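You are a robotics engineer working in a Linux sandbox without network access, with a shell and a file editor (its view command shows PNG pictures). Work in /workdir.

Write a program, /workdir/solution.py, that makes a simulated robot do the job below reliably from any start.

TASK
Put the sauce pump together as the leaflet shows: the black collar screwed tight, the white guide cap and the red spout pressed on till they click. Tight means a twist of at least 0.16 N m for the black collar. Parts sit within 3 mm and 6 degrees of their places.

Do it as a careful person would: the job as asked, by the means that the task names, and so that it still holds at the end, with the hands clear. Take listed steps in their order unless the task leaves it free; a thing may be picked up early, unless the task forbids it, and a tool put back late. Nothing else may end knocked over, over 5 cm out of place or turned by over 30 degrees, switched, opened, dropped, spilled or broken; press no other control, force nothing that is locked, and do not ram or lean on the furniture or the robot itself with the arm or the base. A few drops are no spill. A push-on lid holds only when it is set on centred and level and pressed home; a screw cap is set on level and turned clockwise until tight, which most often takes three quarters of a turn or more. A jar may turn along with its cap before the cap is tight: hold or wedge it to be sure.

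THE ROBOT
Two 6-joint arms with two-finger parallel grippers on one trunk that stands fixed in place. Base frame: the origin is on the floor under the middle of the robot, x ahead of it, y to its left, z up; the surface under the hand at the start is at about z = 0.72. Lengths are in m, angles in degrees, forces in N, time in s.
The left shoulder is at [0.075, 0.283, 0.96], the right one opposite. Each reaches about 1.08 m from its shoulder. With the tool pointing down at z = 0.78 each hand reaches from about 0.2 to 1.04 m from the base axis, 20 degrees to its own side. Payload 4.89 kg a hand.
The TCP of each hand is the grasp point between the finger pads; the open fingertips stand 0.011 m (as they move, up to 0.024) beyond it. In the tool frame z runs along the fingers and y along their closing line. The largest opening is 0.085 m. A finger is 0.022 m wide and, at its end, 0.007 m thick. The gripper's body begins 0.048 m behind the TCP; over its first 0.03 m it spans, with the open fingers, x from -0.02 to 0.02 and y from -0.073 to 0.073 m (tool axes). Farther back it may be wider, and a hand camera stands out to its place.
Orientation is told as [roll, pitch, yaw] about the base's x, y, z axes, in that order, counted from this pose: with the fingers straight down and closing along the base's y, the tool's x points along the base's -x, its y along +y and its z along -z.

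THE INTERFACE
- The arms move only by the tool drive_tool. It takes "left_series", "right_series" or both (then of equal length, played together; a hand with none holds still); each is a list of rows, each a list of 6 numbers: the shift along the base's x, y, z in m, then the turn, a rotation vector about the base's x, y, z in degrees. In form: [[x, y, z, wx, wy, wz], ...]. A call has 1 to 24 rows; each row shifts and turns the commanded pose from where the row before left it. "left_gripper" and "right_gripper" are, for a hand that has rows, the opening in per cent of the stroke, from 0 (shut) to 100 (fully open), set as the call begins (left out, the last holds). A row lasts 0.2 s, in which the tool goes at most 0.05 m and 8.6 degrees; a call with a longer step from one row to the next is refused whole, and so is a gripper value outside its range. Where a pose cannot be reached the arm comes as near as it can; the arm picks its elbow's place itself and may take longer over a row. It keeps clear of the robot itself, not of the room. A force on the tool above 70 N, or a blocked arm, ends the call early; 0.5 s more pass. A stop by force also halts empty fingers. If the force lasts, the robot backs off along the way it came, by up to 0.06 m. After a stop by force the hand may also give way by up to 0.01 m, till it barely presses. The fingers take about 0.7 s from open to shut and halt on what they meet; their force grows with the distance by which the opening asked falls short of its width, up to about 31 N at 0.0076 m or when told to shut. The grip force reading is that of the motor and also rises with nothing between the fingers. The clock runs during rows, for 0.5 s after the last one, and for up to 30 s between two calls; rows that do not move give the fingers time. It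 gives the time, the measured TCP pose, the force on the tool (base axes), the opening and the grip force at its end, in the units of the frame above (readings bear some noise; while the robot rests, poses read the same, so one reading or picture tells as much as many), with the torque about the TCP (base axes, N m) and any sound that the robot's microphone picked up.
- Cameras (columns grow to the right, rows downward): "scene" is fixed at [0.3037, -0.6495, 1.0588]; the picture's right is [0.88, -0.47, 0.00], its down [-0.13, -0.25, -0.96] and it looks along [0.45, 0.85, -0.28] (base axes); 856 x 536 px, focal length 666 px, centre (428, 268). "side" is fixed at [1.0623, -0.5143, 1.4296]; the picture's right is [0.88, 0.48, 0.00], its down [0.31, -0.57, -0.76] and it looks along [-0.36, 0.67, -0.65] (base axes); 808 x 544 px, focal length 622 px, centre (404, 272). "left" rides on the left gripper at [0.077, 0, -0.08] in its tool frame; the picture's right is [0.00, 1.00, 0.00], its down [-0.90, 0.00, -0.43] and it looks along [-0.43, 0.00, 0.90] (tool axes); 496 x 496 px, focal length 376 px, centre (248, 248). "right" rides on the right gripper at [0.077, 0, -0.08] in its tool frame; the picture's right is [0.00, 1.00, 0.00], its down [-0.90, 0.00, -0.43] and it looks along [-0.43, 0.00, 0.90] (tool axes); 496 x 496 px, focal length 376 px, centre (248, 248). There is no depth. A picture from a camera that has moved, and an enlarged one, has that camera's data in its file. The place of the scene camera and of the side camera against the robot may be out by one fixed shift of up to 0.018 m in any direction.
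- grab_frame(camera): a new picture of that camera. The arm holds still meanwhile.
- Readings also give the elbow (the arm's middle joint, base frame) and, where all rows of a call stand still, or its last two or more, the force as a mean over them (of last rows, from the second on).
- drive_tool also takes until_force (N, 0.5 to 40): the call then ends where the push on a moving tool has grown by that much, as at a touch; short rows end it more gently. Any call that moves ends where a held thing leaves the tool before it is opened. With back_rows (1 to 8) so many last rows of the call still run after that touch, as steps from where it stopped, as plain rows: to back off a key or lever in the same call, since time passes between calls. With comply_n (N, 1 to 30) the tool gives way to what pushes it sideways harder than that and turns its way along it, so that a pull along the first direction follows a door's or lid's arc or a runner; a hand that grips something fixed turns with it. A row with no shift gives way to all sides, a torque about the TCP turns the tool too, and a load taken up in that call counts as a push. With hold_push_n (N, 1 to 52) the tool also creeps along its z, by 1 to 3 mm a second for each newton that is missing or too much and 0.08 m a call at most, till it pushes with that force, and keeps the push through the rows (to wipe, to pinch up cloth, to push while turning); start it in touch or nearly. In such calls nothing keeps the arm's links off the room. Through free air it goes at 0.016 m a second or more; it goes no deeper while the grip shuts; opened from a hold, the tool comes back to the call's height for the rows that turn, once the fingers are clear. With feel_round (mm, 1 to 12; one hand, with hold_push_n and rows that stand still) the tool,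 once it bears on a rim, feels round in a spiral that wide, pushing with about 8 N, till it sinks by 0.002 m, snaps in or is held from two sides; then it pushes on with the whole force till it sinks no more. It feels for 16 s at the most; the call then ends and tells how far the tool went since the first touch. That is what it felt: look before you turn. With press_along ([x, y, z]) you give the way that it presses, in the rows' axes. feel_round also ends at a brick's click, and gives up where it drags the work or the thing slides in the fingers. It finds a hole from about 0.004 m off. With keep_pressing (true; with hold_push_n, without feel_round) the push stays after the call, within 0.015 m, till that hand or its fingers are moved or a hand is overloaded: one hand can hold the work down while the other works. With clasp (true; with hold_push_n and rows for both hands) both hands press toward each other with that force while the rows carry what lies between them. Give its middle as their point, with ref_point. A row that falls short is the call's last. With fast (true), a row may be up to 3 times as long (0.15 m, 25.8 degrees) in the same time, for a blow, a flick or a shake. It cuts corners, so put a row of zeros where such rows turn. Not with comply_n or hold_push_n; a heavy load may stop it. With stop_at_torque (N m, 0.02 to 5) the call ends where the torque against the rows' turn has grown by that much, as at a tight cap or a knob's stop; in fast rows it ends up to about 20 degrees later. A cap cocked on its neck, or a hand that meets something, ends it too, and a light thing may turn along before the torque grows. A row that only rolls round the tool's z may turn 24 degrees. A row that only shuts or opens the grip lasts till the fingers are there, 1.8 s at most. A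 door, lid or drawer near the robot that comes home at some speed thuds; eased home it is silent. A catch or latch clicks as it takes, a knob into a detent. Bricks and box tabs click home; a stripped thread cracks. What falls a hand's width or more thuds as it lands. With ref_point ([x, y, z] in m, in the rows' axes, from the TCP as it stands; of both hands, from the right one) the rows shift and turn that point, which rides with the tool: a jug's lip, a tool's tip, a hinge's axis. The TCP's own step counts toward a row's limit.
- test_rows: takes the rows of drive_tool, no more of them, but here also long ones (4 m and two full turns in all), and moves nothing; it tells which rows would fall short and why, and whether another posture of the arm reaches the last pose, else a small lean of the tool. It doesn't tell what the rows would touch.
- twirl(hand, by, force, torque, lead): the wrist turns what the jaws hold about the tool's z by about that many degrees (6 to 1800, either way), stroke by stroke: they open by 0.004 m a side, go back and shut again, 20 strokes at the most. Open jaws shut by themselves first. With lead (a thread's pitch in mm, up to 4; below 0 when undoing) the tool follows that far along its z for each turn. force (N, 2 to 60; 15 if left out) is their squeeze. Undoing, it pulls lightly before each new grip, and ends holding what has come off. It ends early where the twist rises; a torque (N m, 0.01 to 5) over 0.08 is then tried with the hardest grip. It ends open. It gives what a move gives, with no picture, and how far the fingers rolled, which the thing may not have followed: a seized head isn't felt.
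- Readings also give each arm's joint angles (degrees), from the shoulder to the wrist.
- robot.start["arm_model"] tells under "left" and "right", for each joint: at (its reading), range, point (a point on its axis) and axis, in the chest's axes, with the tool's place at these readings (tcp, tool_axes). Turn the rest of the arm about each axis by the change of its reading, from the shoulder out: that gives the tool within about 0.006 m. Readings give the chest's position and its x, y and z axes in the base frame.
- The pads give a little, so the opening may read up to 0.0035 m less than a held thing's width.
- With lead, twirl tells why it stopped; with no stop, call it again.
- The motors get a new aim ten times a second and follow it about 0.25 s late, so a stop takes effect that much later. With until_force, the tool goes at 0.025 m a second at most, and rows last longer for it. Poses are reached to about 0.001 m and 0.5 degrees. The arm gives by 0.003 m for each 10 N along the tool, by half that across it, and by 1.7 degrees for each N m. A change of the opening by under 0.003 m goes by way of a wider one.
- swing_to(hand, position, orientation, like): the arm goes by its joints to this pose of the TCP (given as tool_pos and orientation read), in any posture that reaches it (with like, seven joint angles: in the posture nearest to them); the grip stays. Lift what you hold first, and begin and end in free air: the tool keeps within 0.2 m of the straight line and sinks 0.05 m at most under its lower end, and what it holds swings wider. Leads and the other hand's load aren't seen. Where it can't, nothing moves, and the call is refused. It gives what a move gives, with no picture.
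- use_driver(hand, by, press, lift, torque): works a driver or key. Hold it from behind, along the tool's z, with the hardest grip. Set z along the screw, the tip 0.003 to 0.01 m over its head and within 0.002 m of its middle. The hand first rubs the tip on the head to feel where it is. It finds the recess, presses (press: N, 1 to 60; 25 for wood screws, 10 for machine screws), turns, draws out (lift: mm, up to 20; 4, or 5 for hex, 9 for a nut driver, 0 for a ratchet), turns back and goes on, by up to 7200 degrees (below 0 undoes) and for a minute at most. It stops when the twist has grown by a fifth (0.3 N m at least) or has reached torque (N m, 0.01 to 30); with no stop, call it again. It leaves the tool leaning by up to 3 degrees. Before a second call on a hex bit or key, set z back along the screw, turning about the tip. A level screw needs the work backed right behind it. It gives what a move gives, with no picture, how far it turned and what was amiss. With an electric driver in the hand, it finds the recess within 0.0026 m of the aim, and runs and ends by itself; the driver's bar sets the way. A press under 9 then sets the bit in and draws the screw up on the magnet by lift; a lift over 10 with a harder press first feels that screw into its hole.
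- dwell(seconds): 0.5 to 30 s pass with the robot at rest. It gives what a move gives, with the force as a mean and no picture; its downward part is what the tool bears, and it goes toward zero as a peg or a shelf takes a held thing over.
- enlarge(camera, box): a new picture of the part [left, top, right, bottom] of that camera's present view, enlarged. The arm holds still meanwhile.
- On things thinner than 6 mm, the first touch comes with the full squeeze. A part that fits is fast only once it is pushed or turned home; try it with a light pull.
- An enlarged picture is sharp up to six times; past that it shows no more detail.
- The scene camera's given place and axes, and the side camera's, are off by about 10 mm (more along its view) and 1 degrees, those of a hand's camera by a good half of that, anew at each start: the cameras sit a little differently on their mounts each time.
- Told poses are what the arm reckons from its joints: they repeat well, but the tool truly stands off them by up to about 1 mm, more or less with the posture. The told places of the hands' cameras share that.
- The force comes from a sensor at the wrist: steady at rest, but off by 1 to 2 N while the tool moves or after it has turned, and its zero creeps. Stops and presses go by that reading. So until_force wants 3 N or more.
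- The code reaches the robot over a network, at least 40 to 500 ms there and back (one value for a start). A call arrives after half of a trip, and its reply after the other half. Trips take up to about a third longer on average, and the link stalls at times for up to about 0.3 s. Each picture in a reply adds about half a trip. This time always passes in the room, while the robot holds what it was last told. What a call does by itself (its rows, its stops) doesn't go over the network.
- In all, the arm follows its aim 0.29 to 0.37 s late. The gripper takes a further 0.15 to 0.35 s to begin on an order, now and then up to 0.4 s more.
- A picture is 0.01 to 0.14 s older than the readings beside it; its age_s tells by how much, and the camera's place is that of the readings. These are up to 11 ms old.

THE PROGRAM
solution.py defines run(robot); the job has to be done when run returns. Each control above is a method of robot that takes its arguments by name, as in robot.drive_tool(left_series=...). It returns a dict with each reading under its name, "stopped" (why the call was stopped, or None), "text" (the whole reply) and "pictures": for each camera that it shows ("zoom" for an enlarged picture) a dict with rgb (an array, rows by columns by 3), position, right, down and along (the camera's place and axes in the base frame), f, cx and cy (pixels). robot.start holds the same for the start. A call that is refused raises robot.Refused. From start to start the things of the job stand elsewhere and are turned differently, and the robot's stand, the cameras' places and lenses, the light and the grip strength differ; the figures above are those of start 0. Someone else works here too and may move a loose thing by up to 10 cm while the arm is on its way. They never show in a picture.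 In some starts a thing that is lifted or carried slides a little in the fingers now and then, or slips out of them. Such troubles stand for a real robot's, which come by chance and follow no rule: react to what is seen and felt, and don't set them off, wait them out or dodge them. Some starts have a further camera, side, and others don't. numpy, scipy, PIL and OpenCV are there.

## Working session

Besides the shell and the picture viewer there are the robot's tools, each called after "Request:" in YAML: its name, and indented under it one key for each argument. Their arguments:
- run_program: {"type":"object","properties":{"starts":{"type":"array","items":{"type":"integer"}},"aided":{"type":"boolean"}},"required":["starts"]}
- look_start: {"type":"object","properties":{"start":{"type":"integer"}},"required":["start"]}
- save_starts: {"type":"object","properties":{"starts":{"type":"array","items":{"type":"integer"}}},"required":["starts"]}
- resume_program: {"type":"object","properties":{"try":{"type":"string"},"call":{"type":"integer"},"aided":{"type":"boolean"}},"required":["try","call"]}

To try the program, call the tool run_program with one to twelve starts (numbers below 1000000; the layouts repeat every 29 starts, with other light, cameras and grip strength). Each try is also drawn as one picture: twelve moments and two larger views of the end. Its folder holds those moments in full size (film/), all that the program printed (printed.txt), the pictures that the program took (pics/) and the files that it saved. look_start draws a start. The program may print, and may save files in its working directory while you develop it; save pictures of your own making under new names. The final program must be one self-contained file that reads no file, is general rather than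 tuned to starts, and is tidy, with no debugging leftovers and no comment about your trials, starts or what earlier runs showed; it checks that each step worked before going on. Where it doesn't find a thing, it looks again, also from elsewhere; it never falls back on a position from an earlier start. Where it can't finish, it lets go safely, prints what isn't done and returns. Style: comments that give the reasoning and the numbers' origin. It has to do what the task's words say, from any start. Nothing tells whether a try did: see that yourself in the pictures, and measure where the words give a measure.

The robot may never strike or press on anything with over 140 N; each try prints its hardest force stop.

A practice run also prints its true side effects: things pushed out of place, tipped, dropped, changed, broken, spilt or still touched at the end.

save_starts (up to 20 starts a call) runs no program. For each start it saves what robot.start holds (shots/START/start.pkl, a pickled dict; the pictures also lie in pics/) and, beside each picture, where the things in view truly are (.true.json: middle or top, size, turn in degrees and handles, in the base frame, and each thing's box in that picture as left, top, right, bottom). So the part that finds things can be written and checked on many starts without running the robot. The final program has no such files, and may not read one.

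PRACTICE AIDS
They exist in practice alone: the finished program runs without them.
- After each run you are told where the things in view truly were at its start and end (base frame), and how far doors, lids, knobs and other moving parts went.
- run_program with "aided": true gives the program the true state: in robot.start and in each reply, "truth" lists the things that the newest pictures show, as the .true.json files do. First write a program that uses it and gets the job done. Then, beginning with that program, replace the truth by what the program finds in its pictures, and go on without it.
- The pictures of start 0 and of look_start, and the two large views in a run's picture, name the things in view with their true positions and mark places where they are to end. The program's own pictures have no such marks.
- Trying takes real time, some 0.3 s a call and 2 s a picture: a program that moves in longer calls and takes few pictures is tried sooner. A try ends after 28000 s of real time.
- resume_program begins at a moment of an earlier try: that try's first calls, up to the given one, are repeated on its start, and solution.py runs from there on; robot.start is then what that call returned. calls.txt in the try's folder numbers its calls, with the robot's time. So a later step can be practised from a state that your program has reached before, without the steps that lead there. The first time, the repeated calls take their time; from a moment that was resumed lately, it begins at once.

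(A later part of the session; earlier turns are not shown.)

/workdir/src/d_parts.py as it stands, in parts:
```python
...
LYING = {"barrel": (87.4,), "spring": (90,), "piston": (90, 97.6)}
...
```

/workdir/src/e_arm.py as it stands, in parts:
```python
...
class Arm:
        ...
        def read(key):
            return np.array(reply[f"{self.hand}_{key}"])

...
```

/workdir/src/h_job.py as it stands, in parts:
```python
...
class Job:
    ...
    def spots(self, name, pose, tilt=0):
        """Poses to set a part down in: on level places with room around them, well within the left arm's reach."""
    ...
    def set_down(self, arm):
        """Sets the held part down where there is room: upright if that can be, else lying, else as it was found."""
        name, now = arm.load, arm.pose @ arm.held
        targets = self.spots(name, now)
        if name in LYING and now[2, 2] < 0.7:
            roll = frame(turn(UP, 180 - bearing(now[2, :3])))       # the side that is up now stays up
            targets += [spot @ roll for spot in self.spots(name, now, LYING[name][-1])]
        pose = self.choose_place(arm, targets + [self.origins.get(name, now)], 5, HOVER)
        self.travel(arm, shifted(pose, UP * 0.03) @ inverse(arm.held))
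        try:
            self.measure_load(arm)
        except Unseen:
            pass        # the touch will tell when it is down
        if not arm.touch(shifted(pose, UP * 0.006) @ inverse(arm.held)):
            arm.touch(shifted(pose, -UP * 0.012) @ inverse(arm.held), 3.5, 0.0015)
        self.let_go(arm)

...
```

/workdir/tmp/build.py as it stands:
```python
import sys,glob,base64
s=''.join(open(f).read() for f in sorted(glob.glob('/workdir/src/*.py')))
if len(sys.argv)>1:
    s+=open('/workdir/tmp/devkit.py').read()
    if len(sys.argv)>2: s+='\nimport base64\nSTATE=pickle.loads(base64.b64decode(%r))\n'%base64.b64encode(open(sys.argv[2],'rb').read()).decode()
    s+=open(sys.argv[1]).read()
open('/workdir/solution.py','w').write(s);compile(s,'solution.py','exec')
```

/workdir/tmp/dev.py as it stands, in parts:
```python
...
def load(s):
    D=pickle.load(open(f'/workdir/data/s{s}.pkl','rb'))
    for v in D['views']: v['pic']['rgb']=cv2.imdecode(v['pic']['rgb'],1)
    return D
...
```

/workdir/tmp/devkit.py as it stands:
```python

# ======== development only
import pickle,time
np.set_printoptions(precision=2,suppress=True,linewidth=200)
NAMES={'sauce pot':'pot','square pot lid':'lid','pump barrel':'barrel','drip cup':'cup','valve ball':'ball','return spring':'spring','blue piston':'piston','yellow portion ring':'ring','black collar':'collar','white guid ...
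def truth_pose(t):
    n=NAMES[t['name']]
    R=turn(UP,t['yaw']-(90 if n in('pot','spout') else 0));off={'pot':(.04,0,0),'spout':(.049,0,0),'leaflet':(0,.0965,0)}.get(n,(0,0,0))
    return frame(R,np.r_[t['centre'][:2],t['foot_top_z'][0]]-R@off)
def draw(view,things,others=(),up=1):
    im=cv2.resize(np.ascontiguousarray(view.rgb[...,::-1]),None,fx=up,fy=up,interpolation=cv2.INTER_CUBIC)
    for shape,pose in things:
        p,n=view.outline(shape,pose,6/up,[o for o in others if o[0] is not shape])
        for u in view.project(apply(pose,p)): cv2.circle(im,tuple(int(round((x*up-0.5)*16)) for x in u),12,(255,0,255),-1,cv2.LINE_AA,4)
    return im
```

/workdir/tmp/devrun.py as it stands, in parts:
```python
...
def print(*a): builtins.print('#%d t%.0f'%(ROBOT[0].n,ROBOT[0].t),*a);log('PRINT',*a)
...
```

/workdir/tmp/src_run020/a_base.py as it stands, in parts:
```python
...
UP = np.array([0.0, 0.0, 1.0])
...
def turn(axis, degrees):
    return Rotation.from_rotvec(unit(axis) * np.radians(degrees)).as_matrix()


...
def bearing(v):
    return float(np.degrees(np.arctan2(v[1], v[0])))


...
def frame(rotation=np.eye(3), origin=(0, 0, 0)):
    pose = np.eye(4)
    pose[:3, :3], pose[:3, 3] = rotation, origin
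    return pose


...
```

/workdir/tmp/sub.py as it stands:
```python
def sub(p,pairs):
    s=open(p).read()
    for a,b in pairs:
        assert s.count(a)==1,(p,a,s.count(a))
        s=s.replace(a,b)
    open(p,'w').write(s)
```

View /workdir/tmp/m.png

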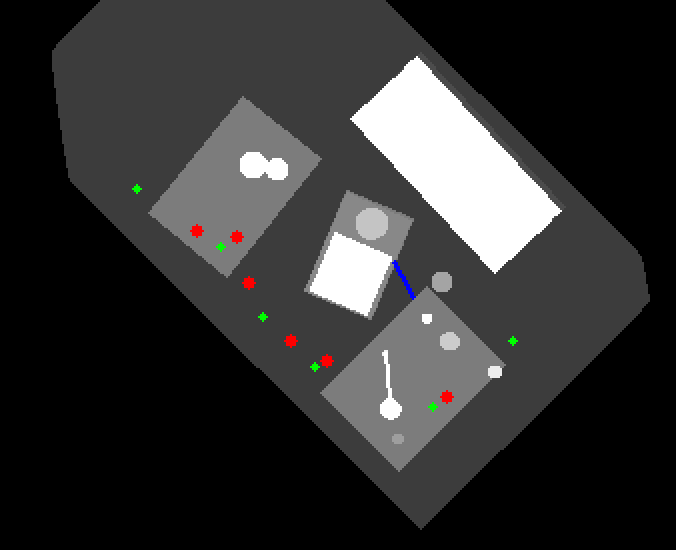

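```bash
cd /workdir && export OMP_NUM_THREADS=1 OPENBLAS_NUM_THREADS=1 && python3 - <<'E'
exec(open('tmp/sub.py').read())
sub('src/h_job.py',[("""            roll = frame(turn(UP, 180 - bearing(now[2, :3])))       # the side that is up now stays up
            targets += [spot @ roll for spot in self.spots(name, now, LYING[name][-1])]
""","""            roll = frame(turn(UP, -bearing(arm.held[2, :3])))       # the side that faces the hand comes up
            targets += [spot @ roll for spot in self.spots(name, now, LYING[name][0])]
""")])
E
(python3 tmp/tp.py 14 6 8 10 12 16 18 > tmp/o0.txt 2>&1 &) ; python3 tmp/tp.py 5 7 11 13 15 17 19 ; sleep 30; cat tmp/o0.txt
```

```text
5 lid:l0/1 barr:l30/6 l0/1 coll:l0/1 ball:l0/2 spri:l0/0 pist:l0/0 cap:l0/2 ring:l0/2 cup:l0/1 spou:l15/4  1402 28s
7 lid:l0/1 barr:l30/6 l0/1 coll:l0/1 ball:l0/2 spri:l0/0 pist:l0/0 cap:r15/3 ring:r15/3 cup:l30/3 spou:l0/2  1476 24s
11 lid:l0/1 barr:l15/2 coll:l0/1 ball:l0/2 spri:r0/3 l15/1 pist:l15/1 cap:r0/5 l15/3 ring:r15/6 l15/3 cup:l0/1 spou:l15/2  1780 32s
13 lid:l0/1 barr:l30/6 l0/1 coll:l0/1 ball:l0/2 spri:l0/0 pist:l0/0 cap:r30/7 l0/2 ring:l0/1 cup:l0/1 spou:l15/3  1549 33s
15 lid:l0/1 barr:l15/4 coll:r0/1 ball:l0/2 spri:l0/0 pist:l0/0 cap:l0/2 ring:l0/2 cup:l15/2 spou:l0/2  1336 41s
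17 lid:l0/1 barr:l15/4 coll:r0/4 l0/1 ball:l0/2 spri:l0/0 pist:l0/0 cap:l15/3 ring:l0/1 cup:l0/2 spou:l0/1  1463 43s
19 lid:l0/1 barr:l15/2 coll:l0/1 ball:l0/1 spri:l0/0 pist:l0/0 cap:l0/2 ring:l15/3 cup:l15/3 spou:r0/2  1339 41s
14 lid:l0/1 barr:l0/1 coll:l0/1 ball:l0/2 spri:l60/9 l0/0 pist:l90/19 r30/16 l0/0 cap:l0/2 ring:l0/2 cup:l15/4 l0/1 spou:l0/1  1650 42s
6 lid:l0/1 barr:l30/5 l0/1 coll:l0/1 ball:l0/2 spri:l0/0 pist:l0/0 cap:l0/2 ring:l0/1 cup:l0/1 spou:l0/1  1375 22s
8 lid:l0/1 barr:l0/1 coll:l0/1 ball:l0/1 spri:l0/1 pist:l15/1 cap:l15/3 ring:l0/2 cup:l0/1 spou:r0/4 l0/1  1478 24s
10 lid:l0/2 barr:l0/1 coll:l0/1 ball:l0/1 spri:l0/0 pist:l15/1 cap:l0/2 ring:l0/1 cup:l45/5 spou:l0/1  1325 25s
12 lid:l15/2 barr:l15/3 coll:l0/1 ball:l0/2 spri:l0/0 pist:l0/0 cap:l0/2 ring:l0/2 cup:l0/1 spou:l0/1  1322 33s
16 lid:l0/2 barr:l0/1 coll:l0/1 ball:l15/3 spri:l0/1 pist:l0/0 cap:l0/2 ring:l0/2 cup:l45/7 l0/3 spou:l0/1  1368 55s
18 lid:l0/1 barr:l45/7 l0/1 coll:l0/1 ball:l0/1 spri:l0/0 pist:l0/0 cap:l0/2 ring:l15/3 cup:l15/3 spou:l0/1  1397 40s
```

```bash
cd /workdir && python3 tmp/build.py tmp/devrun.py
```

```text
(no output)
```

Request:
run_program:
  starts: [31,43,16,6,7,8,10,12,13,15,17,18]
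  aided: true

```text
start 31: the program ran to its end; ended at 1141 s after 383 calls; force stops 0; side effects: none; picture: runs/022_start31/film.png
truly, at the start (base frame, m): sauce pot middle [0.711, 0.135, 0.772], turned -140.0 degrees; square pot lid middle [0.864, 0.45, 0.741], turned -133.0 degrees; pump barrel middle [1.074, 0.36, 0.783], turned 27.0 degrees; drip cup middle [0.863, 0.16, 0.739], turned -137.0 degrees; valve ball middle [0.872, 0.119, 0.728], turned -142.0 degrees; return spring middle [0.621, -0.218, 0.731], turned 41.0 degrees; blue piston middle [0.506, 0.021, 0.769], turned 168.0 degrees; yellow portion ring middle [0.534, -0.141, 0.735], turned 6.0 degrees; black collar middle [0.369, -0.067, 0.729], turned -65.0 degrees; white guide cap middle [0.619, 0.264, 0.726], turned -112.0 degrees; red spout middle [0.852, 0.019, 0.733], turned 123.0 degrees; pump parts board middle [0.541, -0.025, 0.734], turned -135.0 degrees; pot lid board middle [0.88, 0.315, 0.736], turned -135.0 degrees
truly, at the end (base frame, m): sauce pot middle [0.711, 0.135, 0.772], turned -141.0 degrees; square pot lid middle [0.737, 0.104, 0.831], turned -140.0 degrees; pump barrel middle [0.737, 0.104, 0.807], turned 72.0 degrees; drip cup middle [0.668, 0.189, 0.745], turned -123.0 degrees; valve ball middle [0.737, 0.104, 0.758], turned -175.0 degrees; return spring middle [0.737, 0.104, 0.794], turned 173.0 degrees; blue piston middle [0.738, 0.104, 0.878], turned 153.0 degrees; yellow portion ring middle [0.738, 0.103, 0.882], turned 54.0 degrees; black collar middle [0.737, 0.104, 0.844], turned 2.0 degrees; white guide cap middle [0.737, 0.104, 0.869], turned -158.0 degrees; red spout middle [0.707, 0.141, 0.921], turned -140.0 degrees
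#161 t527 spring: the right hand fell short of its goal
#190 t624 spring: the right hand fell short of its goal
#219 t720 spring: the right hand fell short of its goal
#383 t1141 The pump is put together.

start 43: the program ran to its end; ended at 852 s after 315 calls; force stops 0; side effects: none; picture: runs/022_start43/film.png
truly, at the start (base frame, m): sauce pot middle [0.787, 0.083, 0.772], turned 67.0 degrees; square pot lid middle [0.891, 0.445, 0.742], turned -44.0 degrees; pump barrel middle [0.618, 0.155, 0.783], turned 166.0 degrees; drip cup middle [0.968, 0.293, 0.743], turned -134.0 degrees; valve ball middle [0.41, 0.054, 0.736], turned -77.0 degrees; return spring middle [0.439, -0.153, 0.731], turned 137.0 degrees; blue piston middle [0.741, -0.003, 0.733], turned -65.0 degrees; yellow portion ring middle [0.554, -0.189, 0.735], turned -134.0 degrees; black collar middle [0.38, -0.032, 0.735], turned -42.0 degrees; white guide cap middle [0.734, -0.084, 0.726], turned 57.0 degrees; red spout middle [0.529, 0.023, 0.741], turned 95.0 degrees; pump parts board middle [0.541, -0.025, 0.734], turned -135.0 degrees; leaflet middle [0.972, -0.116, 0.853], turned -137.0 degrees; pot lid board middle [0.925, 0.331, 0.736], turned -129.0 degrees
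truly, at the end (base frame, m): sauce pot middle [0.787, 0.083, 0.772], turned 67.0 degrees; square pot lid middle [0.75, 0.099, 0.831], turned -113.0 degrees; pump barrel middle [0.75, 0.098, 0.807], turned -167.0 degrees; drip cup middle [0.851, 0.056, 0.745], turned -12.0 degrees; valve ball middle [0.75, 0.098, 0.758], turned -125.0 degrees; return spring middle [0.75, 0.097, 0.794], turned 103.0 degrees; blue piston middle [0.75, 0.098, 0.878], turned -100.0 degrees; yellow portion ring middle [0.75, 0.098, 0.882], turned -133.0 degrees; black collar middle [0.75, 0.099, 0.844], turned 31.0 degrees; white guide cap middle [0.75, 0.098, 0.869], turned 81.0 degrees; red spout middle [0.795, 0.079, 0.921], turned 67.0 degrees
#315 t852 The pump is put together.

start 16: the program ran to its end; ended at 784 s after 294 calls; force stops 0; side effects: none; picture: runs/022_start16/film.png
truly, at the start (base frame, m): sauce pot middle [0.821, 0.054, 0.772], turned 47.0 degrees; square pot lid middle [0.959, 0.308, 0.742], turned 100.0 degrees; pump barrel middle [0.671, 0.276, 0.783], turned -80.0 degrees; drip cup middle [0.994, 0.135, 0.741], turned -114.0 degrees; valve ball middle [0.709, -0.023, 0.728], turned 5.0 degrees; return spring middle [0.801, -0.087, 0.762], turned -32.0 degrees; blue piston middle [0.569, -0.18, 0.769], turned -94.0 degrees; yellow portion ring middle [0.464, 0.083, 0.727], turned 44.0 degrees; black collar middle [0.464, -0.163, 0.729], turned 111.0 degrees; white guide cap middle [0.576, -0.031, 0.734], turned 143.0 degrees; red spout middle [0.623, 0.174, 0.733], turned -180.0 degrees; pump parts board middle [0.576, -0.06, 0.734], turned -135.0 degrees
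truly, at the end (base frame, m): sauce pot middle [0.821, 0.054, 0.772], turned 47.0 degrees; square pot lid middle [0.792, 0.082, 0.831], turned 47.0 degrees; pump barrel middle [0.793, 0.082, 0.807], turned -58.0 degrees; drip cup middle [0.872, 0.006, 0.745], turned -81.0 degrees; valve ball middle [0.793, 0.082, 0.758], turned 6.0 degrees; return spring middle [0.794, 0.082, 0.794], turned 10.0 degrees; blue piston middle [0.793, 0.082, 0.878], turned -57.0 degrees; yellow portion ring middle [0.793, 0.082, 0.882], turned -5.0 degrees; black collar middle [0.792, 0.082, 0.844], turned 172.0 degrees; white guide cap middle [0.793, 0.082, 0.869], turned 118.0 degrees; red spout middle [0.829, 0.049, 0.921], turned 47.0 degrees
#228 t628 cup: the cup slipped out of the fingers
#294 t784 The pump is put together.

start 6: the program ran to its end; ended at 1000 s after 334 calls; force stops 0; side effects: none; picture: runs/022_start6/film.png
truly, at the start (base frame, m): sauce pot middle [0.721, 0.141, 0.772], turned -135.0 degrees; square pot lid middle [0.815, 0.408, 0.742], turned -133.0 degrees; pump barrel middle [0.996, 0.134, 0.783], turned 57.0 degrees; drip cup middle [0.859, 0.256, 0.743], turned -110.0 degrees; valve ball middle [0.373, 0.059, 0.728], turned -172.0 degrees; return spring middle [0.557, 0.202, 0.762], turned -101.0 degrees; blue piston middle [0.863, 0.071, 0.761], turned 45.0 degrees; yellow portion ring middle [0.643, 0.267, 0.727], turned -4.0 degrees; black collar middle [0.498, -0.008, 0.737], turned 132.0 degrees; white guide cap middle [0.389, -0.113, 0.726], turned 146.0 degrees; red spout middle [0.669, -0.024, 0.74], turned 134.0 degrees; pot lid board middle [0.882, 0.31, 0.736], turned -138.0 degrees; take-away box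 right side middle [0.703, 0.29, 0.611], turned to 0.0 degrees (shut 90.0, open 0.0); pump parts board middle [0.541, -0.025, 0.734], turned -135.0 degrees; take-away box right back ear middle [0.621, 0.208, 0.611], turned to 0.0 degrees (shut 90.0, open 0.0); take-away box right front ear middle [0.784, 0.371, 0.611], turned to -0.0 degrees (shut 90.0, open 0.0)
truly, at the end (base frame, m): sauce pot middle [0.723, 0.143, 0.772], turned -139.0 degrees; square pot lid middle [0.749, 0.113, 0.831], turned -138.0 degrees; pump barrel middle [0.749, 0.113, 0.807], turned 150.0 degrees; drip cup middle [0.676, 0.196, 0.745], turned -87.0 degrees; valve ball middle [0.749, 0.113, 0.758], turned 117.0 degrees; return spring middle [0.749, 0.113, 0.794], turned -53.0 degrees; blue piston middle [0.749, 0.113, 0.878], turned 21.0 degrees; yellow portion ring middle [0.749, 0.113, 0.882], turned 17.0 degrees; black collar middle [0.749, 0.113, 0.844], turned 178.0 degrees; white guide cap middle [0.749, 0.113, 0.869], turned 151.0 degrees; red spout middle [0.716, 0.15, 0.921], turned -138.0 degrees
truly, parts that move: take-away box right side turns from 90 (shut) to 0 (open) degrees: 0 at the start, 0 to 0 on the way, 0 at the end; take-away box right back ear turns from 90 (shut) to 0 (open) degrees: 0 at the start, 0 to 0 on the way, 0 at the end; take-away box right front ear turns from 90 (shut) to 0 (open) degrees: -0 at the start, -0 to -0 on the way, -0 at the end
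#58 t186 barrel: the barrel slipped out of the fingers
#288 t864 spout: the spout slipped out of the fingers
#334 t1000 The pump is put together.

start 7: the program ran to its end; ended at 1010 s after 333 calls; force stops 0; side effects: none; picture: runs/022_start7/film.png
truly, at the start (base frame, m): sauce pot middle [0.777, 0.077, 0.772], turned -142.0 degrees; square pot lid middle [0.879, 0.298, 0.742], turned 103.0 degrees; pump barrel middle [0.989, 0.016, 0.783], turned -42.0 degrees; drip cup middle [1.009, 0.222, 0.743], turned 105.0 degrees; valve ball middle [0.447, -0.025, 0.728], turned 120.0 degrees; return spring middle [0.686, 0.199, 0.762], turned -124.0 degrees; blue piston middle [0.583, 0.031, 0.769], turned -75.0 degrees; yellow portion ring middle [0.866, -0.066, 0.727], turned -89.0 degrees; black collar middle [0.423, -0.085, 0.734], turned -160.0 degrees; white guide cap middle [0.767, -0.288, 0.726], turned -145.0 degrees; red spout middle [0.718, -0.137, 0.741], turned -143.0 degrees; pump parts board middle [0.612, -0.095, 0.734], turned -135.0 degrees
truly, at the end (base frame, m): sauce pot middle [0.778, 0.077, 0.772], turned -144.0 degrees; square pot lid middle [0.801, 0.045, 0.831], turned 127.0 degrees; pump barrel middle [0.802, 0.045, 0.807], turned -58.0 degrees; drip cup middle [0.737, 0.133, 0.745], turned 63.0 degrees; valve ball middle [0.802, 0.045, 0.758], turned -171.0 degrees; return spring middle [0.802, 0.045, 0.794], turned -78.0 degrees; blue piston middle [0.802, 0.046, 0.878], turned -112.0 degrees; yellow portion ring middle [0.803, 0.046, 0.882], turned -101.0 degrees; black collar middle [0.801, 0.045, 0.844], turned -177.0 degrees; white guide cap middle [0.802, 0.045, 0.869], turned -152.0 degrees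; red spout middle [0.774, 0.085, 0.921], turned -144.0 degrees
#223 t687 ring: the ring does not sit right
#286 t868 cup: the cup slipped out of the fingers
#333 t1010 The pump is put together.

start 8: the program ran to its end; ended at 790 s after 261 calls; force stops 0; side effects: none; picture: runs/022_start8/film.png
truly, at the start (base frame, m): sauce pot middle [0.764, 0.193, 0.772], turned -95.0 degrees; square pot lid middle [0.723, 0.352, 0.742], turned -91.0 degrees; pump barrel middle [0.893, 0.486, 0.791], turned -10.0 degrees; drip cup middle [0.819, 0.48, 0.743], turned -34.0 degrees; valve ball middle [0.633, 0.014, 0.736], turned -159.0 degrees; return spring middle [0.812, -0.084, 0.77], turned 107.0 degrees; blue piston middle [0.895, -0.03, 0.769], turned 113.0 degrees; yellow portion ring middle [0.645, -0.264, 0.727], turned 22.0 degrees; black collar middle [0.719, -0.084, 0.737], turned -12.0 degrees; white guide cap middle [0.592, -0.148, 0.733], turned 135.0 degrees; red spout middle [0.854, -0.212, 0.733], turned 122.0 degrees; pump parts board middle [0.747, -0.084, 0.734], turned -89.0 degrees; pot lid board middle [0.75, 0.395, 0.736], turned -90.0 degrees
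truly, at the end (base frame, m): sauce pot middle [0.765, 0.194, 0.772], turned -96.0 degrees; square pot lid middle [0.804, 0.19, 0.831], turned -96.0 degrees; pump barrel middle [0.805, 0.19, 0.807], turned -51.0 degrees; drip cup middle [0.696, 0.201, 0.745], turned -80.0 degrees; valve ball middle [0.805, 0.19, 0.758], turned -137.0 degrees; return spring middle [0.806, 0.19, 0.794], turned 98.0 degrees; blue piston middle [0.805, 0.19, 0.878], turned 92.0 degrees; yellow portion ring middle [0.805, 0.19, 0.882], turned 23.0 degrees; black collar middle [0.804, 0.19, 0.844], turned -6.0 degrees; white guide cap middle [0.805, 0.19, 0.869], turned -155.0 degrees; red spout middle [0.756, 0.195, 0.921], turned -95.0 degrees
#261 t789 The pump is put together.

start 10: the program ran to its end; ended at 766 s after 277 calls; force stops 0; side effects: none; picture: runs/022_start10/film.png
truly, at the start (base frame, m): sauce pot middle [0.708, 0.156, 0.772], turned 145.0 degrees; square pot lid middle [0.96, 0.322, 0.742], turned -133.0 degrees; pump barrel middle [0.905, 0.42, 0.791], turned -69.0 degrees; drip cup middle [1.072, 0.208, 0.735], turned 74.0 degrees; valve ball middle [0.482, 0.115, 0.736], turned 54.0 degrees; return spring middle [0.585, -0.006, 0.77], turned 59.0 degrees; blue piston middle [0.91, 0.088, 0.761], turned -4.0 degrees; yellow portion ring middle [0.464, -0.167, 0.727], turned -78.0 degrees; black collar middle [0.537, 0.045, 0.737], turned 90.0 degrees; white guide cap middle [0.337, -0.005, 0.726], turned -48.0 degrees; red spout middle [0.721, -0.118, 0.733], turned 132.0 degrees; pump parts board middle [0.541, -0.025, 0.734], turned -135.0 degrees; pot lid board middle [0.88, 0.315, 0.736], turned -135.0 degrees
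truly, at the end (base frame, m): sauce pot middle [0.708, 0.156, 0.772], turned 145.0 degrees; square pot lid middle [0.685, 0.124, 0.831], turned -124.0 degrees; pump barrel middle [0.685, 0.124, 0.807], turned -53.0 degrees; drip cup middle [0.748, 0.214, 0.745], turned 24.0 degrees; valve ball middle [0.685, 0.124, 0.758], turned 78.0 degrees; return spring middle [0.685, 0.125, 0.794], turned 72.0 degrees; blue piston middle [0.685, 0.124, 0.878], turned -49.0 degrees; yellow portion ring middle [0.685, 0.124, 0.882], turned -33.0 degrees; black collar middle [0.685, 0.124, 0.844], turned 123.0 degrees; white guide cap middle [0.685, 0.124, 0.869], turned 12.0 degrees; red spout middle [0.713, 0.164, 0.921], turned 145.0 degrees
#231 t632 spout: the fingers missed the spout
#277 t766 The pump is put together.

start 12: the program ran to its end; ended at 746 s after 251 calls; force stops 0; side effects: none; picture: runs/022_start12/film.png
truly, at the start (base frame, m): sauce pot middle [0.808, 0.117, 0.772], turned -113.0 degrees; square pot lid middle [0.997, 0.415, 0.742], turned 127.0 degrees; pump barrel middle [0.985, 0.178, 0.791], turned 132.0 degrees; drip cup middle [0.912, 0.285, 0.743], turned -142.0 degrees; valve ball middle [0.61, 0.167, 0.728], turned 85.0 degrees; return spring middle [0.646, -0.182, 0.77], turned 170.0 degrees; blue piston middle [0.716, -0.113, 0.769], turned 38.0 degrees; yellow portion ring middle [0.71, 0.285, 0.727], turned 153.0 degrees; black collar middle [0.455, 0.054, 0.734], turned 76.0 degrees; white guide cap middle [0.508, 0.12, 0.726], turned -27.0 degrees; red spout middle [0.488, -0.124, 0.738], turned -66.0 degrees; pump parts board middle [0.612, -0.025, 0.734], turned -135.0 degrees; sauce board middle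 [0.541, -0.103, 0.614], turned -135.0 degrees; take-away box right back ear middle [0.692, 0.208, 0.611], turned to 0.0 degrees (shut 90.0, open 0.0); take-away box right lid wing middle [0.618, 0.12, 0.611], turned to 0.0 degrees (shut 90.0, open 0.0)
truly, at the end (base frame, m): sauce pot middle [0.808, 0.117, 0.772], turned -113.0 degrees; square pot lid middle [0.845, 0.101, 0.831], turned 68.0 degrees; pump barrel middle [0.845, 0.101, 0.807], turned 159.0 degrees; drip cup middle [0.744, 0.144, 0.745], turned 175.0 degrees; valve ball middle [0.845, 0.101, 0.758], turned 125.0 degrees; return spring middle [0.845, 0.102, 0.794], turned -143.0 degrees; blue piston middle [0.846, 0.101, 0.878], turned 69.0 degrees; yellow portion ring middle [0.846, 0.101, 0.882], turned 89.0 degrees; black collar middle [0.845, 0.101, 0.844], turned 14.0 degrees; white guide cap middle [0.845, 0.101, 0.869], turned -50.0 degrees; red spout middle [0.801, 0.12, 0.921], turned -113.0 degrees
truly, parts that move: take-away box right back ear turns from 90 (shut) to 0 (open) degrees: 0 at the start, 0 to 0 on the way, 0 at the end; take-away box right lid wing turns from 90 (shut) to 0 (open) degrees: 0 at the start, 0 to 0 on the way, 0 at the end; take-away box right front ear turns from 90 (shut) to 0 (open) degrees: -0 at the start, -0 to -0 on the way, -0 at the end; take-away box right side turns from 90 (shut) to 0 (open) degrees: 0 at the start, 0 to 0 on the way, 0 at the end
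#251 t746 The pump is put together.

start 13: the program ran to its end; ended at 870 s after 318 calls; force stops 0; side effects: none; picture: runs/022_start13/film.png
truly, at the start (base frame, m): sauce pot middle [0.727, 0.169, 0.772], turned -85.0 degrees; square pot lid middle [0.738, 0.38, 0.742], turned -76.0 degrees; pump barrel middle [0.804, 0.577, 0.739], turned -169.0 degrees; drip cup middle [0.913, 0.292, 0.742], turned -166.0 degrees; valve ball middle [0.673, -0.1, 0.736], turned -32.0 degrees; return spring middle [0.613, 0.054, 0.762], turned -9.0 degrees; blue piston middle [0.643, -0.246, 0.761], turned 145.0 degrees; yellow portion ring middle [0.778, -0.015, 0.735], turned 18.0 degrees; black collar middle [0.71, 0.009, 0.737], turned -167.0 degrees; white guide cap middle [1.021, -0.211, 0.726], turned -158.0 degrees; red spout middle [0.768, -0.235, 0.738], turned 47.0 degrees; pump parts board middle [0.75, -0.085, 0.734], turned -90.0 degrees; pot lid board middle [0.761, 0.398, 0.736], turned -91.0 degrees
truly, at the end (base frame, m): sauce pot middle [0.727, 0.169, 0.772], turned -85.0 degrees; square pot lid middle [0.767, 0.172, 0.831], turned -85.0 degrees; pump barrel middle [0.766, 0.172, 0.807], turned 110.0 degrees; drip cup middle [0.657, 0.163, 0.745], turned -118.0 degrees; valve ball middle [0.766, 0.172, 0.758], turned -36.0 degrees; return spring middle [0.767, 0.173, 0.794], turned -19.0 degrees; blue piston middle [0.766, 0.172, 0.878], turned -150.0 degrees; yellow portion ring middle [0.766, 0.172, 0.882], turned 49.0 degrees; black collar middle [0.767, 0.172, 0.844], turned -164.0 degrees; white guide cap middle [0.766, 0.172, 0.869], turned -88.0 degrees; red spout middle [0.717, 0.169, 0.921], turned -86.0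 degrees
truly, parts that move: take-away box right side turns from 90 (shut) to 0 (open) degrees: 0 at the start, 0 to 0 on the way, 0 at the end
#247 t692 cup: the left hand cannot put the cup down
#318 t870 The pump is put together.

start 15: the program ran to its end; ended at 762 s after 242 calls; force stops 0; side effects: none; picture: runs/022_start15/film.png
truly, at the start (base frame, m): sauce pot middle [0.747, 0.107, 0.772], turned -133.0 degrees; square pot lid middle [0.902, 0.403, 0.742], turned -22.0 degrees; pump barrel middle [1.032, 0.359, 0.783], turned -57.0 degrees; drip cup middle [0.82, 0.208, 0.74], turned 79.0 degrees; valve ball middle [0.503, -0.055, 0.736], turned -169.0 degrees; return spring middle [0.455, -0.06, 0.77], turned 94.0 degrees; blue piston middle [0.558, -0.041, 0.769], turned -174.0 degrees; yellow portion ring middle [0.59, 0.182, 0.727], turned 109.0 degrees; black collar middle [0.846, -0.037, 0.729], turned 50.0 degrees; white guide cap middle [0.707, 0.287, 0.726], turned 11.0 degrees; red spout middle [0.559, -0.115, 0.741], turned -59.0 degrees; pump parts board middle [0.545, -0.072, 0.734], turned -144.0 degrees; pot lid board middle [0.916, 0.279, 0.736], turned -135.0 degrees
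truly, at the end (base frame, m): sauce pot middle [0.747, 0.108, 0.772], turned -134.0 degrees; square pot lid middle [0.776, 0.08, 0.831], turned -43.0 degrees; pump barrel middle [0.776, 0.08, 0.807], turned -22.0 degrees; drip cup middle [0.697, 0.156, 0.745], turned 69.0 degrees; valve ball middle [0.776, 0.08, 0.758], turned 178.0 degrees; return spring middle [0.777, 0.08, 0.794], turned 152.0 degrees; blue piston middle [0.777, 0.08, 0.878], turned -128.0 degrees; yellow portion ring middle [0.777, 0.08, 0.882], turned 57.0 degrees; black collar middle [0.776, 0.08, 0.844], turned 48.0 degrees; white guide cap middle [0.776, 0.08, 0.869], turned -37.0 degrees; red spout middle [0.742, 0.114, 0.921], turned -134.0 degrees
#242 t762 The pump is put together.

start 17: the program ran to its end; ended at 742 s after 268 calls; force stops 0; side effects: none; picture: runs/022_start17/film.png
truly, at the start (base frame, m): sauce pot middle [0.799, 0.176, 0.772], turned -85.0 degrees; square pot lid middle [0.664, 0.354, 0.742], turned 176.0 degrees; pump barrel middle [1.037, 0.42, 0.783], turned -51.0 degrees; drip cup middle [0.964, 0.34, 0.735], turned 93.0 degrees; valve ball middle [0.561, -0.203, 0.728], turned 163.0 degrees; return spring middle [0.742, -0.088, 0.77], turned -160.0 degrees; blue piston middle [0.808, -0.005, 0.769], turned -121.0 degrees; yellow portion ring middle [0.79, -0.073, 0.735], turned -173.0 degrees; black collar middle [0.821, -0.16, 0.737], turned 53.0 degrees; white guide cap middle [0.635, -0.205, 0.732], turned 160.0 degrees; red spout middle [0.728, -0.216, 0.739], turned 11.0 degrees; pump parts board middle [0.75, -0.085, 0.734], turned -90.0 degrees; pot lid board middle [0.75, 0.395, 0.736], turned -90.0 degrees
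truly, at the end (base frame, m): sauce pot middle [0.799, 0.176, 0.772], turned -85.0 degrees; square pot lid middle [0.839, 0.179, 0.831], turned -175.0 degrees; pump barrel middle [0.84, 0.18, 0.807], turned -16.0 degrees; drip cup middle [0.729, 0.17, 0.745], turned 138.0 degrees; valve ball middle [0.84, 0.18, 0.758], turned 165.0 degrees; return spring middle [0.841, 0.179, 0.794], turned -121.0 degrees; blue piston middle [0.84, 0.18, 0.878], turned -116.0 degrees; yellow portion ring middle [0.84, 0.18, 0.882], turned -138.0 degrees; black collar middle [0.839, 0.179, 0.844], turned 109.0 degrees; white guide cap middle [0.84, 0.18, 0.869], turned -137.0 degrees; red spout middle [0.791, 0.176, 0.921], turned -85.0 degrees
#268 t742 The pump is put together.

start 18: the program ran to its end; ended at 870 s after 300 calls; force stops 0; side effects: none; picture: runs/022_start18/film.png
truly, at the start (base frame, m): sauce pot middle [0.752, 0.116, 0.772], turned -161.0 degrees; square pot lid middle [0.814, 0.369, 0.742], turned -20.0 degrees; pump barrel middle [1.077, 0.192, 0.783], turned 141.0 degrees; drip cup middle [0.943, 0.153, 0.741], turned -66.0 degrees; valve ball middle [0.687, -0.135, 0.728], turned -59.0 degrees; return spring middle [0.54, 0.168, 0.762], turned 156.0 degrees; blue piston middle [0.409, 0.079, 0.761], turned 94.0 degrees; yellow portion ring middle [0.601, -0.124, 0.735], turned -142.0 degrees; black collar middle [0.62, 0.243, 0.729], turned 82.0 degrees; white guide cap middle [0.389, -0.081, 0.726], turned -70.0 degrees; red spout middle [0.517, -0.195, 0.733], turned 60.0 degrees; leaflet middle [0.958, -0.073, 0.853], turned -131.0 degrees; pump parts board middle [0.541, -0.025, 0.734], turned -135.0 degrees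; pot lid board middle [0.88, 0.315, 0.736], turned -135.0 degrees
truly, at the end (base frame, m): sauce pot middle [0.755, 0.117, 0.772], turned -167.0 degrees; square pot lid middle [0.764, 0.078, 0.831], turned -76.0 degrees; pump barrel middle [0.764, 0.078, 0.807], turned 100.0 degrees; drip cup middle [0.739, 0.185, 0.745], turned -127.0 degrees; valve ball middle [0.764, 0.078, 0.758], turned -52.0 degrees; return spring middle [0.764, 0.078, 0.794], turned -156.0 degrees; blue piston middle [0.764, 0.077, 0.878], turned 168.0 degrees; yellow portion ring middle [0.764, 0.077, 0.882], turned -109.0 degrees; black collar middle [0.764, 0.078, 0.844], turned 27.0 degrees; white guide cap middle [0.764, 0.078, 0.869], turned -1.0 degrees; red spout middle [0.753, 0.125, 0.921], turned -167.0 degrees
truly, parts that move: take-away box right front ear turns from 90 (shut) to 0 (open) degrees: -0 at the start, -0 to -0 on the way, -0 at the end; take-away box right side turns from 90 (shut) to 0 (open) degrees: 0 at the start, 0 to 0 on the way, 0 at the end; take-away box right back ear turns from 90 (shut) to 0 (open) degrees: 0 at the start, 0 to 0 on the way, 0 at the end
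#229 t684 cup: the pot is not where it was expected
#300 t870 The pump is put together.
```

```bash
cd /workdir; mkdir -p tmp/src_run022 && cp src/*.py tmp/src_run022/; show(){ echo "=== $1 $2"; grep -n -B$3 -A$4 "PRINT $2" runs/022_start$1/log.txt | cut -c1-260 | head -${5:-60}; }; show 31 spring 8 3 40; grep -c . runs/022_start31/log.txt; grep -E "PLAN|SURVEY|SET_DOWN|DONE" runs/022_start31/log.txt | cut -c1-200 | sed -n 8,30p
```

```text
=== 31 spring
161-#155 t497 DONE ball
162-#156 t503     drive l 13 {'left_gripper': 100.0} [0.6062, -0.1957, 0.849] F [0.3, 0.7, 0.4] T [-0.1, 0.05, -0.03] o 0.0853 
163-#158 t508     drive l 16 {'left_gripper': 100.0} [0.5996, -0.2007, 0.849] F [2.8, -1.4, 1.3] T [0.2, 0.43, -0.05] o 0.0853 
164-#159 t508 FIT f034 inspect spring share 0.36 moved [-2.   2.9  1.7 -0.6 -0.5  0. ] at [ 648.1 -248.3  732. ] ERR [-0.5  1.   0.5] tilt 91 true 90 0.8s
165-#159 t508 FIT f035 inspect spring share 0.36 moved [-0.1  0.1 -0.1 -0.  -0.   0. ] at [ 648.  -248.2  731.5] ERR [-0.6  1.1  0.5] tilt 90 true 90 0.7s
166-#159 t508 PLAN spring ('right', 'cost 7.9 lean 30', 0.0395, False) 5.6s
167-#160 t522     drive l 22  [0.4198, 0.42, 1.1002] F [0.5, 0.2, 0.4] T [-0.04, 0.07, -0.02] o 0.0853 
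168-#161 t527     drive r 24 {'right_gripper': 46.5} [0.5651, -0.1623, 0.8965] F [2.9, -0.4, -4.9] T [-0.41, -0.16, -0.12] o 0.0392 {'right hand out of reach, approached as far as the arm can': "row 21 (row 21: the arm would meet the robot's body; short by 0.0
169:#161 t527 PRINT spring: the right hand fell short of its goal
170-#162 t528     drive r 1 {'right_gripper': 55.5} [0.5651, -0.1623, 0.8964] F [2.8, -0.3, -4.8] T [-0.39, -0.17, -0.13] o 0.0473 
171-#163 t530     drive r 7  [0.5649, -0.1622, 0.9999] F [2.9, 0.0, -5.2] T [-0.46, -0.18, -0.19] o 0.0473 
172-#164 t535     drive r 19 {'right_gripper': 100.0} [0.3707, 0.0273, 1.1204] F [1.2, -0.1, -0.8] T [-0.02, 0.18, -0.04] o 0.0853 
--
184-#184 t581 SURVEY 15s {'parts board': [-1, 1, 0], 'lid board': [1, 0, 0], 'pot': [0, 0, 0], 'lid': [0, 0, 0], 'barrel': [0, 0, -1], 'collar': [0, 0, 0], 'ball': [0, 0, 0], 'spring': [0, 0, 0], 'piston': [-1, -1, 0], 'cap': [0, -1, -1], 'ring': [0, 0, 0], 'c
185-#185 t601     drive l 16 {'left_gripper': 100.0} [0.5822, -0.169, 0.8363] F [-0.6, 2.3, -0.9] T [-0.34, -0.16, -0.1] o 0.0853 
186-#187 t605     drive l 6 {'left_gripper': 100.0} [0.6189, -0.2138, 0.8531] F [-2.3, 1.4, -0.2] T [-0.23, -0.32, 0.01] o 0.0853 
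187-#188 t605 FIT f036 inspect spring share 0.33 moved [-0.4  0.4  0.7 -0.7 -0.7 -0.2] at [ 647.7 -248.7  732.5] ERR [-0.7  0.8  0.4] tilt 92 true 90 0.9s
188-#188 t605 FIT f037 inspect spring share 0.32 moved [ 0.5 -0.2  0.  -0.  -0.   0.3] at [ 648.2 -248.9  731.6] ERR [-0.5  0.4  0.6] tilt 90 true 90 0.7s
189-#188 t605 PLAN spring ('right', 'cost 7.9 lean 30', 0.0395, False) 6.0s
190-#189 t619     drive l 23  [0.4197, 0.4196, 1.1011] F [0.6, -0.6, 0.8] T [0.08, 0.08, 0.0] o 0.0853 
191-#190 t624     drive r 24 {'right_gripper': 46.5} [0.566, -0.1628, 0.8967] F [2.8, -0.6, -4.9] T [-0.38, -0.17, -0.13] o 0.0397 {'right hand out of reach, approached as far as the arm can': "row 21 (row 21: the arm would meet the robot's body; short by 0.01
192:#190 t624 PRINT spring: the right hand fell short of its goal
193-#191 t625     drive r 1 {'right_gripper': 56.1} [0.566, -0.1629, 0.8967] F [2.9, -0.5, -4.8] T [-0.37, -0.15, -0.12] o 0.0475 
194-#192 t628     drive r 7  [0.566, -0.1629, 0.9998] F [2.5, -0.3, -5.6] T [-0.5, -0.22, -0.14] o 0.0475 
195-#193 t633     drive r 20 {'right_gripper': 100.0} [0.4025, -0.0398, 1.1203] F [0.5, 0.0, -0.4] T [0.0, 0.06, -0.01] o 0.0853 
--
207-#213 t678 SURVEY 14s {'parts board': [-1, 1, 0], 'lid board': [0, 0, 0], 'pot': [1, 1, 0], 'lid': [1, 1, 0], 'barrel': [1, 1, -1], 'collar': [1, 1, 0], 'ball': [1, 1, 0], 'spring': [-1, 1, -2], 'piston': [-1, -1, 0], 'cap': [0, 0, 0], 'ring': [0, 0, 0], 'c
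208-#214 t696     drive l 16 {'left_gripper': 100.0} [0.5822, -0.168, 0.8328] F [-0.4, 2.2, -0.7] T [-0.32, -0.11, -0.09] o 0.0853 
209-#216 t700     drive l 6 {'left_gripper': 100.0} [0.6194, -0.2124, 0.8499] F [-2.2, 1.4, -0.4] T [-0.21, -0.31, 0.0] o 0.0853 
210-#217 t700 FIT f038 inspect spring share 0.34 moved [ 0.5  0.2 -5.5  4.8  4.3  0.1] at [ 648.3 -248.2  724.3] ERR [-0.4  0.8 -2.7] tilt 84 true 90 1.0s
211-#217 t700 FIT f039 inspect spring share 0.33 moved [-0.4  0.  -0.5 -0.  -0.  -0.3] at [ 648.  -248.4  731.1] ERR [-0.6  0.9  0.1] tilt 90 true 90 0.9s
212-#217 t700 PLAN spring ('right', 'cost 7.9 lean 30', 0.0395, False) 6.7s
213-#218 t714     drive l 22  [0.4201, 0.42, 1.0994] F [0.8, -0.6, 0.1] T [0.08, 0.1, 0.0] o 0.0853 
214-#219 t720     drive r 24 {'right_gripper': 46.5} [0.5654, -0.1611, 0.896] F [2.7, -0.4, -5.1] T [-0.42, -0.17, -0.11] o 0.0397 {'right hand out of reach, approached as far as the arm can': "row 21 (row 21: the arm would meet the robot's body; short by 0.01
215:#219 t720 PRINT spring: the right hand fell short of its goal
216-#220 t721     drive r 1 {'right_gripper': 56.1} [0.5654, -0.1612, 0.896] F [2.9, -0.5, -5.4] T [-0.42, -0.17, -0.12] o 0.0481 
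217-#221 t723     drive r 7  [0.5655, -0.1612, 1.0009] F [2.8, -0.1, -5.7] T [-0.52, -0.21, -0.18] o 0.0481 
218-#222 t728     drive r 20 {'right_gripper': 100.0} [0.4249, 0.0309, 1.1205] F [0.5, -0.4, -0.6] T [0.05, 0.11, -0.02] o 0.0853 
400
#87 t247 PLAN collar ('left', 'cost 1.3 lean 0', 0.069, True) 0.4s
#115 t411 DONE collar
#119 t420 PLAN ball None 5.1s
#135 t457 SET_DOWN
#139 t466 PLAN ball ('left', 'cost 1.7 lean 0', 0.032, True) 0.6s
#155 t497 DONE ball
#159 t508 PLAN spring ('right', 'cost 7.9 lean 30', 0.0395, False) 5.6s
#184 t581 SURVEY 15s {'parts board': [-1, 1, 0], 'lid board': [1, 0, 0], 'pot': [0, 0, 0], 'lid': [0, 0, 0], 'barrel': [0, 0, -1], 'collar': [0, 0, 0], 'ball': [0, 0, 0], 'spring': [0, 0, 0], 'piston'
#188 t605 PLAN spring ('right', 'cost 7.9 lean 30', 0.0395, False) 6.0s
#213 t678 SURVEY 14s {'parts board': [-1, 1, 0], 'lid board': [0, 0, 0], 'pot': [1, 1, 0], 'lid': [1, 1, 0], 'barrel': [1, 1, -1], 'collar': [1, 1, 0], 'ball': [1, 1, 0], 'spring': [-1, 1, -2], 'pisto
#217 t700 PLAN spring ('right', 'cost 7.9 lean 30', 0.0395, False) 6.7s
#242 t774 SURVEY 12s {'parts board': [-1, 0, 0], 'lid board': [0, 0, 0], 'pot': [0, 0, 0], 'lid': [-1, 0, 0], 'barrel': [-1, 0, -1], 'collar': [-1, 0, 0], 'ball': [-1, 0, 0], 'spring': [0, 0, -1], 'pi
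#246 t794 PLAN spring ('right', 'cost 8.0 lean 45', 0.0395, False) 5.9s
#260 t837 SET_DOWN
#265 t852 PLAN spring ('left', 'cost 0.3 lean 0', 0.0395, True) 0.1s
#283 t892 DONE spring
#287 t900 PLAN piston ('left', 'cost 0.2 lean 0', 0.026000000000000002, True) 0.2s
#303 t938 DONE piston
#307 t948 PLAN cap ('left', 'cost 1.6 lean 0', 0.055, True) 0.7s
#324 t992 DONE cap
#328 t1001 PLAN ring ('left', 'cost 1.5 lean 0', 0.04, True) 0.7s
#344 t1043 DONE ring
#348 t1053 PLAN cup ('left', 'cost 0.9 lean 0', 0.067, True) 0.4s
```

```bash
cd /workdir && grep "out of reach" runs/02[02]*/log.txt | cut -c1-600 | head; grep -n -m2 -i "would meet" -r runs/022_start31/calls.txt | cut -c1-400; python3 - <<'E'
import pickle
s=pickle.load(open('/workdir/shots/2/start.pkl','rb'))
print(s['arm_model']['right'])
E
sed -n 160,163p runs/022_start31/calls.txt | cut -c1-300
```

```text
runs/022_start31/log.txt:#161 t527     drive r 24 {'right_gripper': 46.5} [0.5651, -0.1623, 0.8965] F [2.9, -0.4, -4.9] T [-0.41, -0.16, -0.12] o 0.0392 {'right hand out of reach, approached as far as the arm can': "row 21 (row 21: the arm would meet the robot's body; short by 0.012 m and 3.0 degrees)"}
runs/022_start31/log.txt:#190 t624     drive r 24 {'right_gripper': 46.5} [0.566, -0.1628, 0.8967] F [2.8, -0.6, -4.9] T [-0.38, -0.17, -0.13] o 0.0397 {'right hand out of reach, approached as far as the arm can': "row 21 (row 21: the arm would meet the robot's body; short by 0.012 m and 3.0 degrees)"}
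runs/022_start31/log.txt:#219 t720     drive r 24 {'right_gripper': 46.5} [0.5654, -0.1611, 0.896] F [2.7, -0.4, -5.1] T [-0.42, -0.17, -0.11] o 0.0397 {'right hand out of reach, approached as far as the arm can': "row 21 (row 21: the arm would meet the robot's body; short by 0.012 m and 3.0 degrees)"}
{'at': [14.6, 14.75, 0.0, 84.62, 99.37, 90.01, 14.57], 'range': [[-170.0, 170.0], [-95.0, 112.0], [0.0, 0.0], [2.0, 164.0], [-66.0, 273.0], [-170.0, 170.0], [-175.0, 175.0]], 'point': [[0.06, -0.42, 0.0], [0.0252, -0.2865, 0.0], [0.0252, -0.2865, 0.0], [0.163, -0.3859, 0.411], [0.5372, -0.2884, 0.3472], [0.5052, -0.1655, 0.3472], [0.602, -0.1404, 0.2472]], 'axis': [[0.0, 0.0, 1.0], [-0.2521, 0.9677, 0.0], [0.0, 0.0, 0.0], [-0.2521, 0.9677, 0.0], [0.2521, -0.9677, 0.0], [-0.9677, -0.2521, -0.0001], [0.0001, -0.0002, -1.0]], 'slides': [False, False, False, False, False, False, False], 'tcp': [0.602, -0.1404, 0.1051], 'tool_axes': [[-1.0, -0.0005, -0.0001], [-0.0005, 1.0, -0.0002], [0.0001, -0.0002, -1.0]]}
160 521.5 s drive_tool
161 526.7 s drive_tool
162 528.0 s drive_tool
163 530.4 s drive_tool
```

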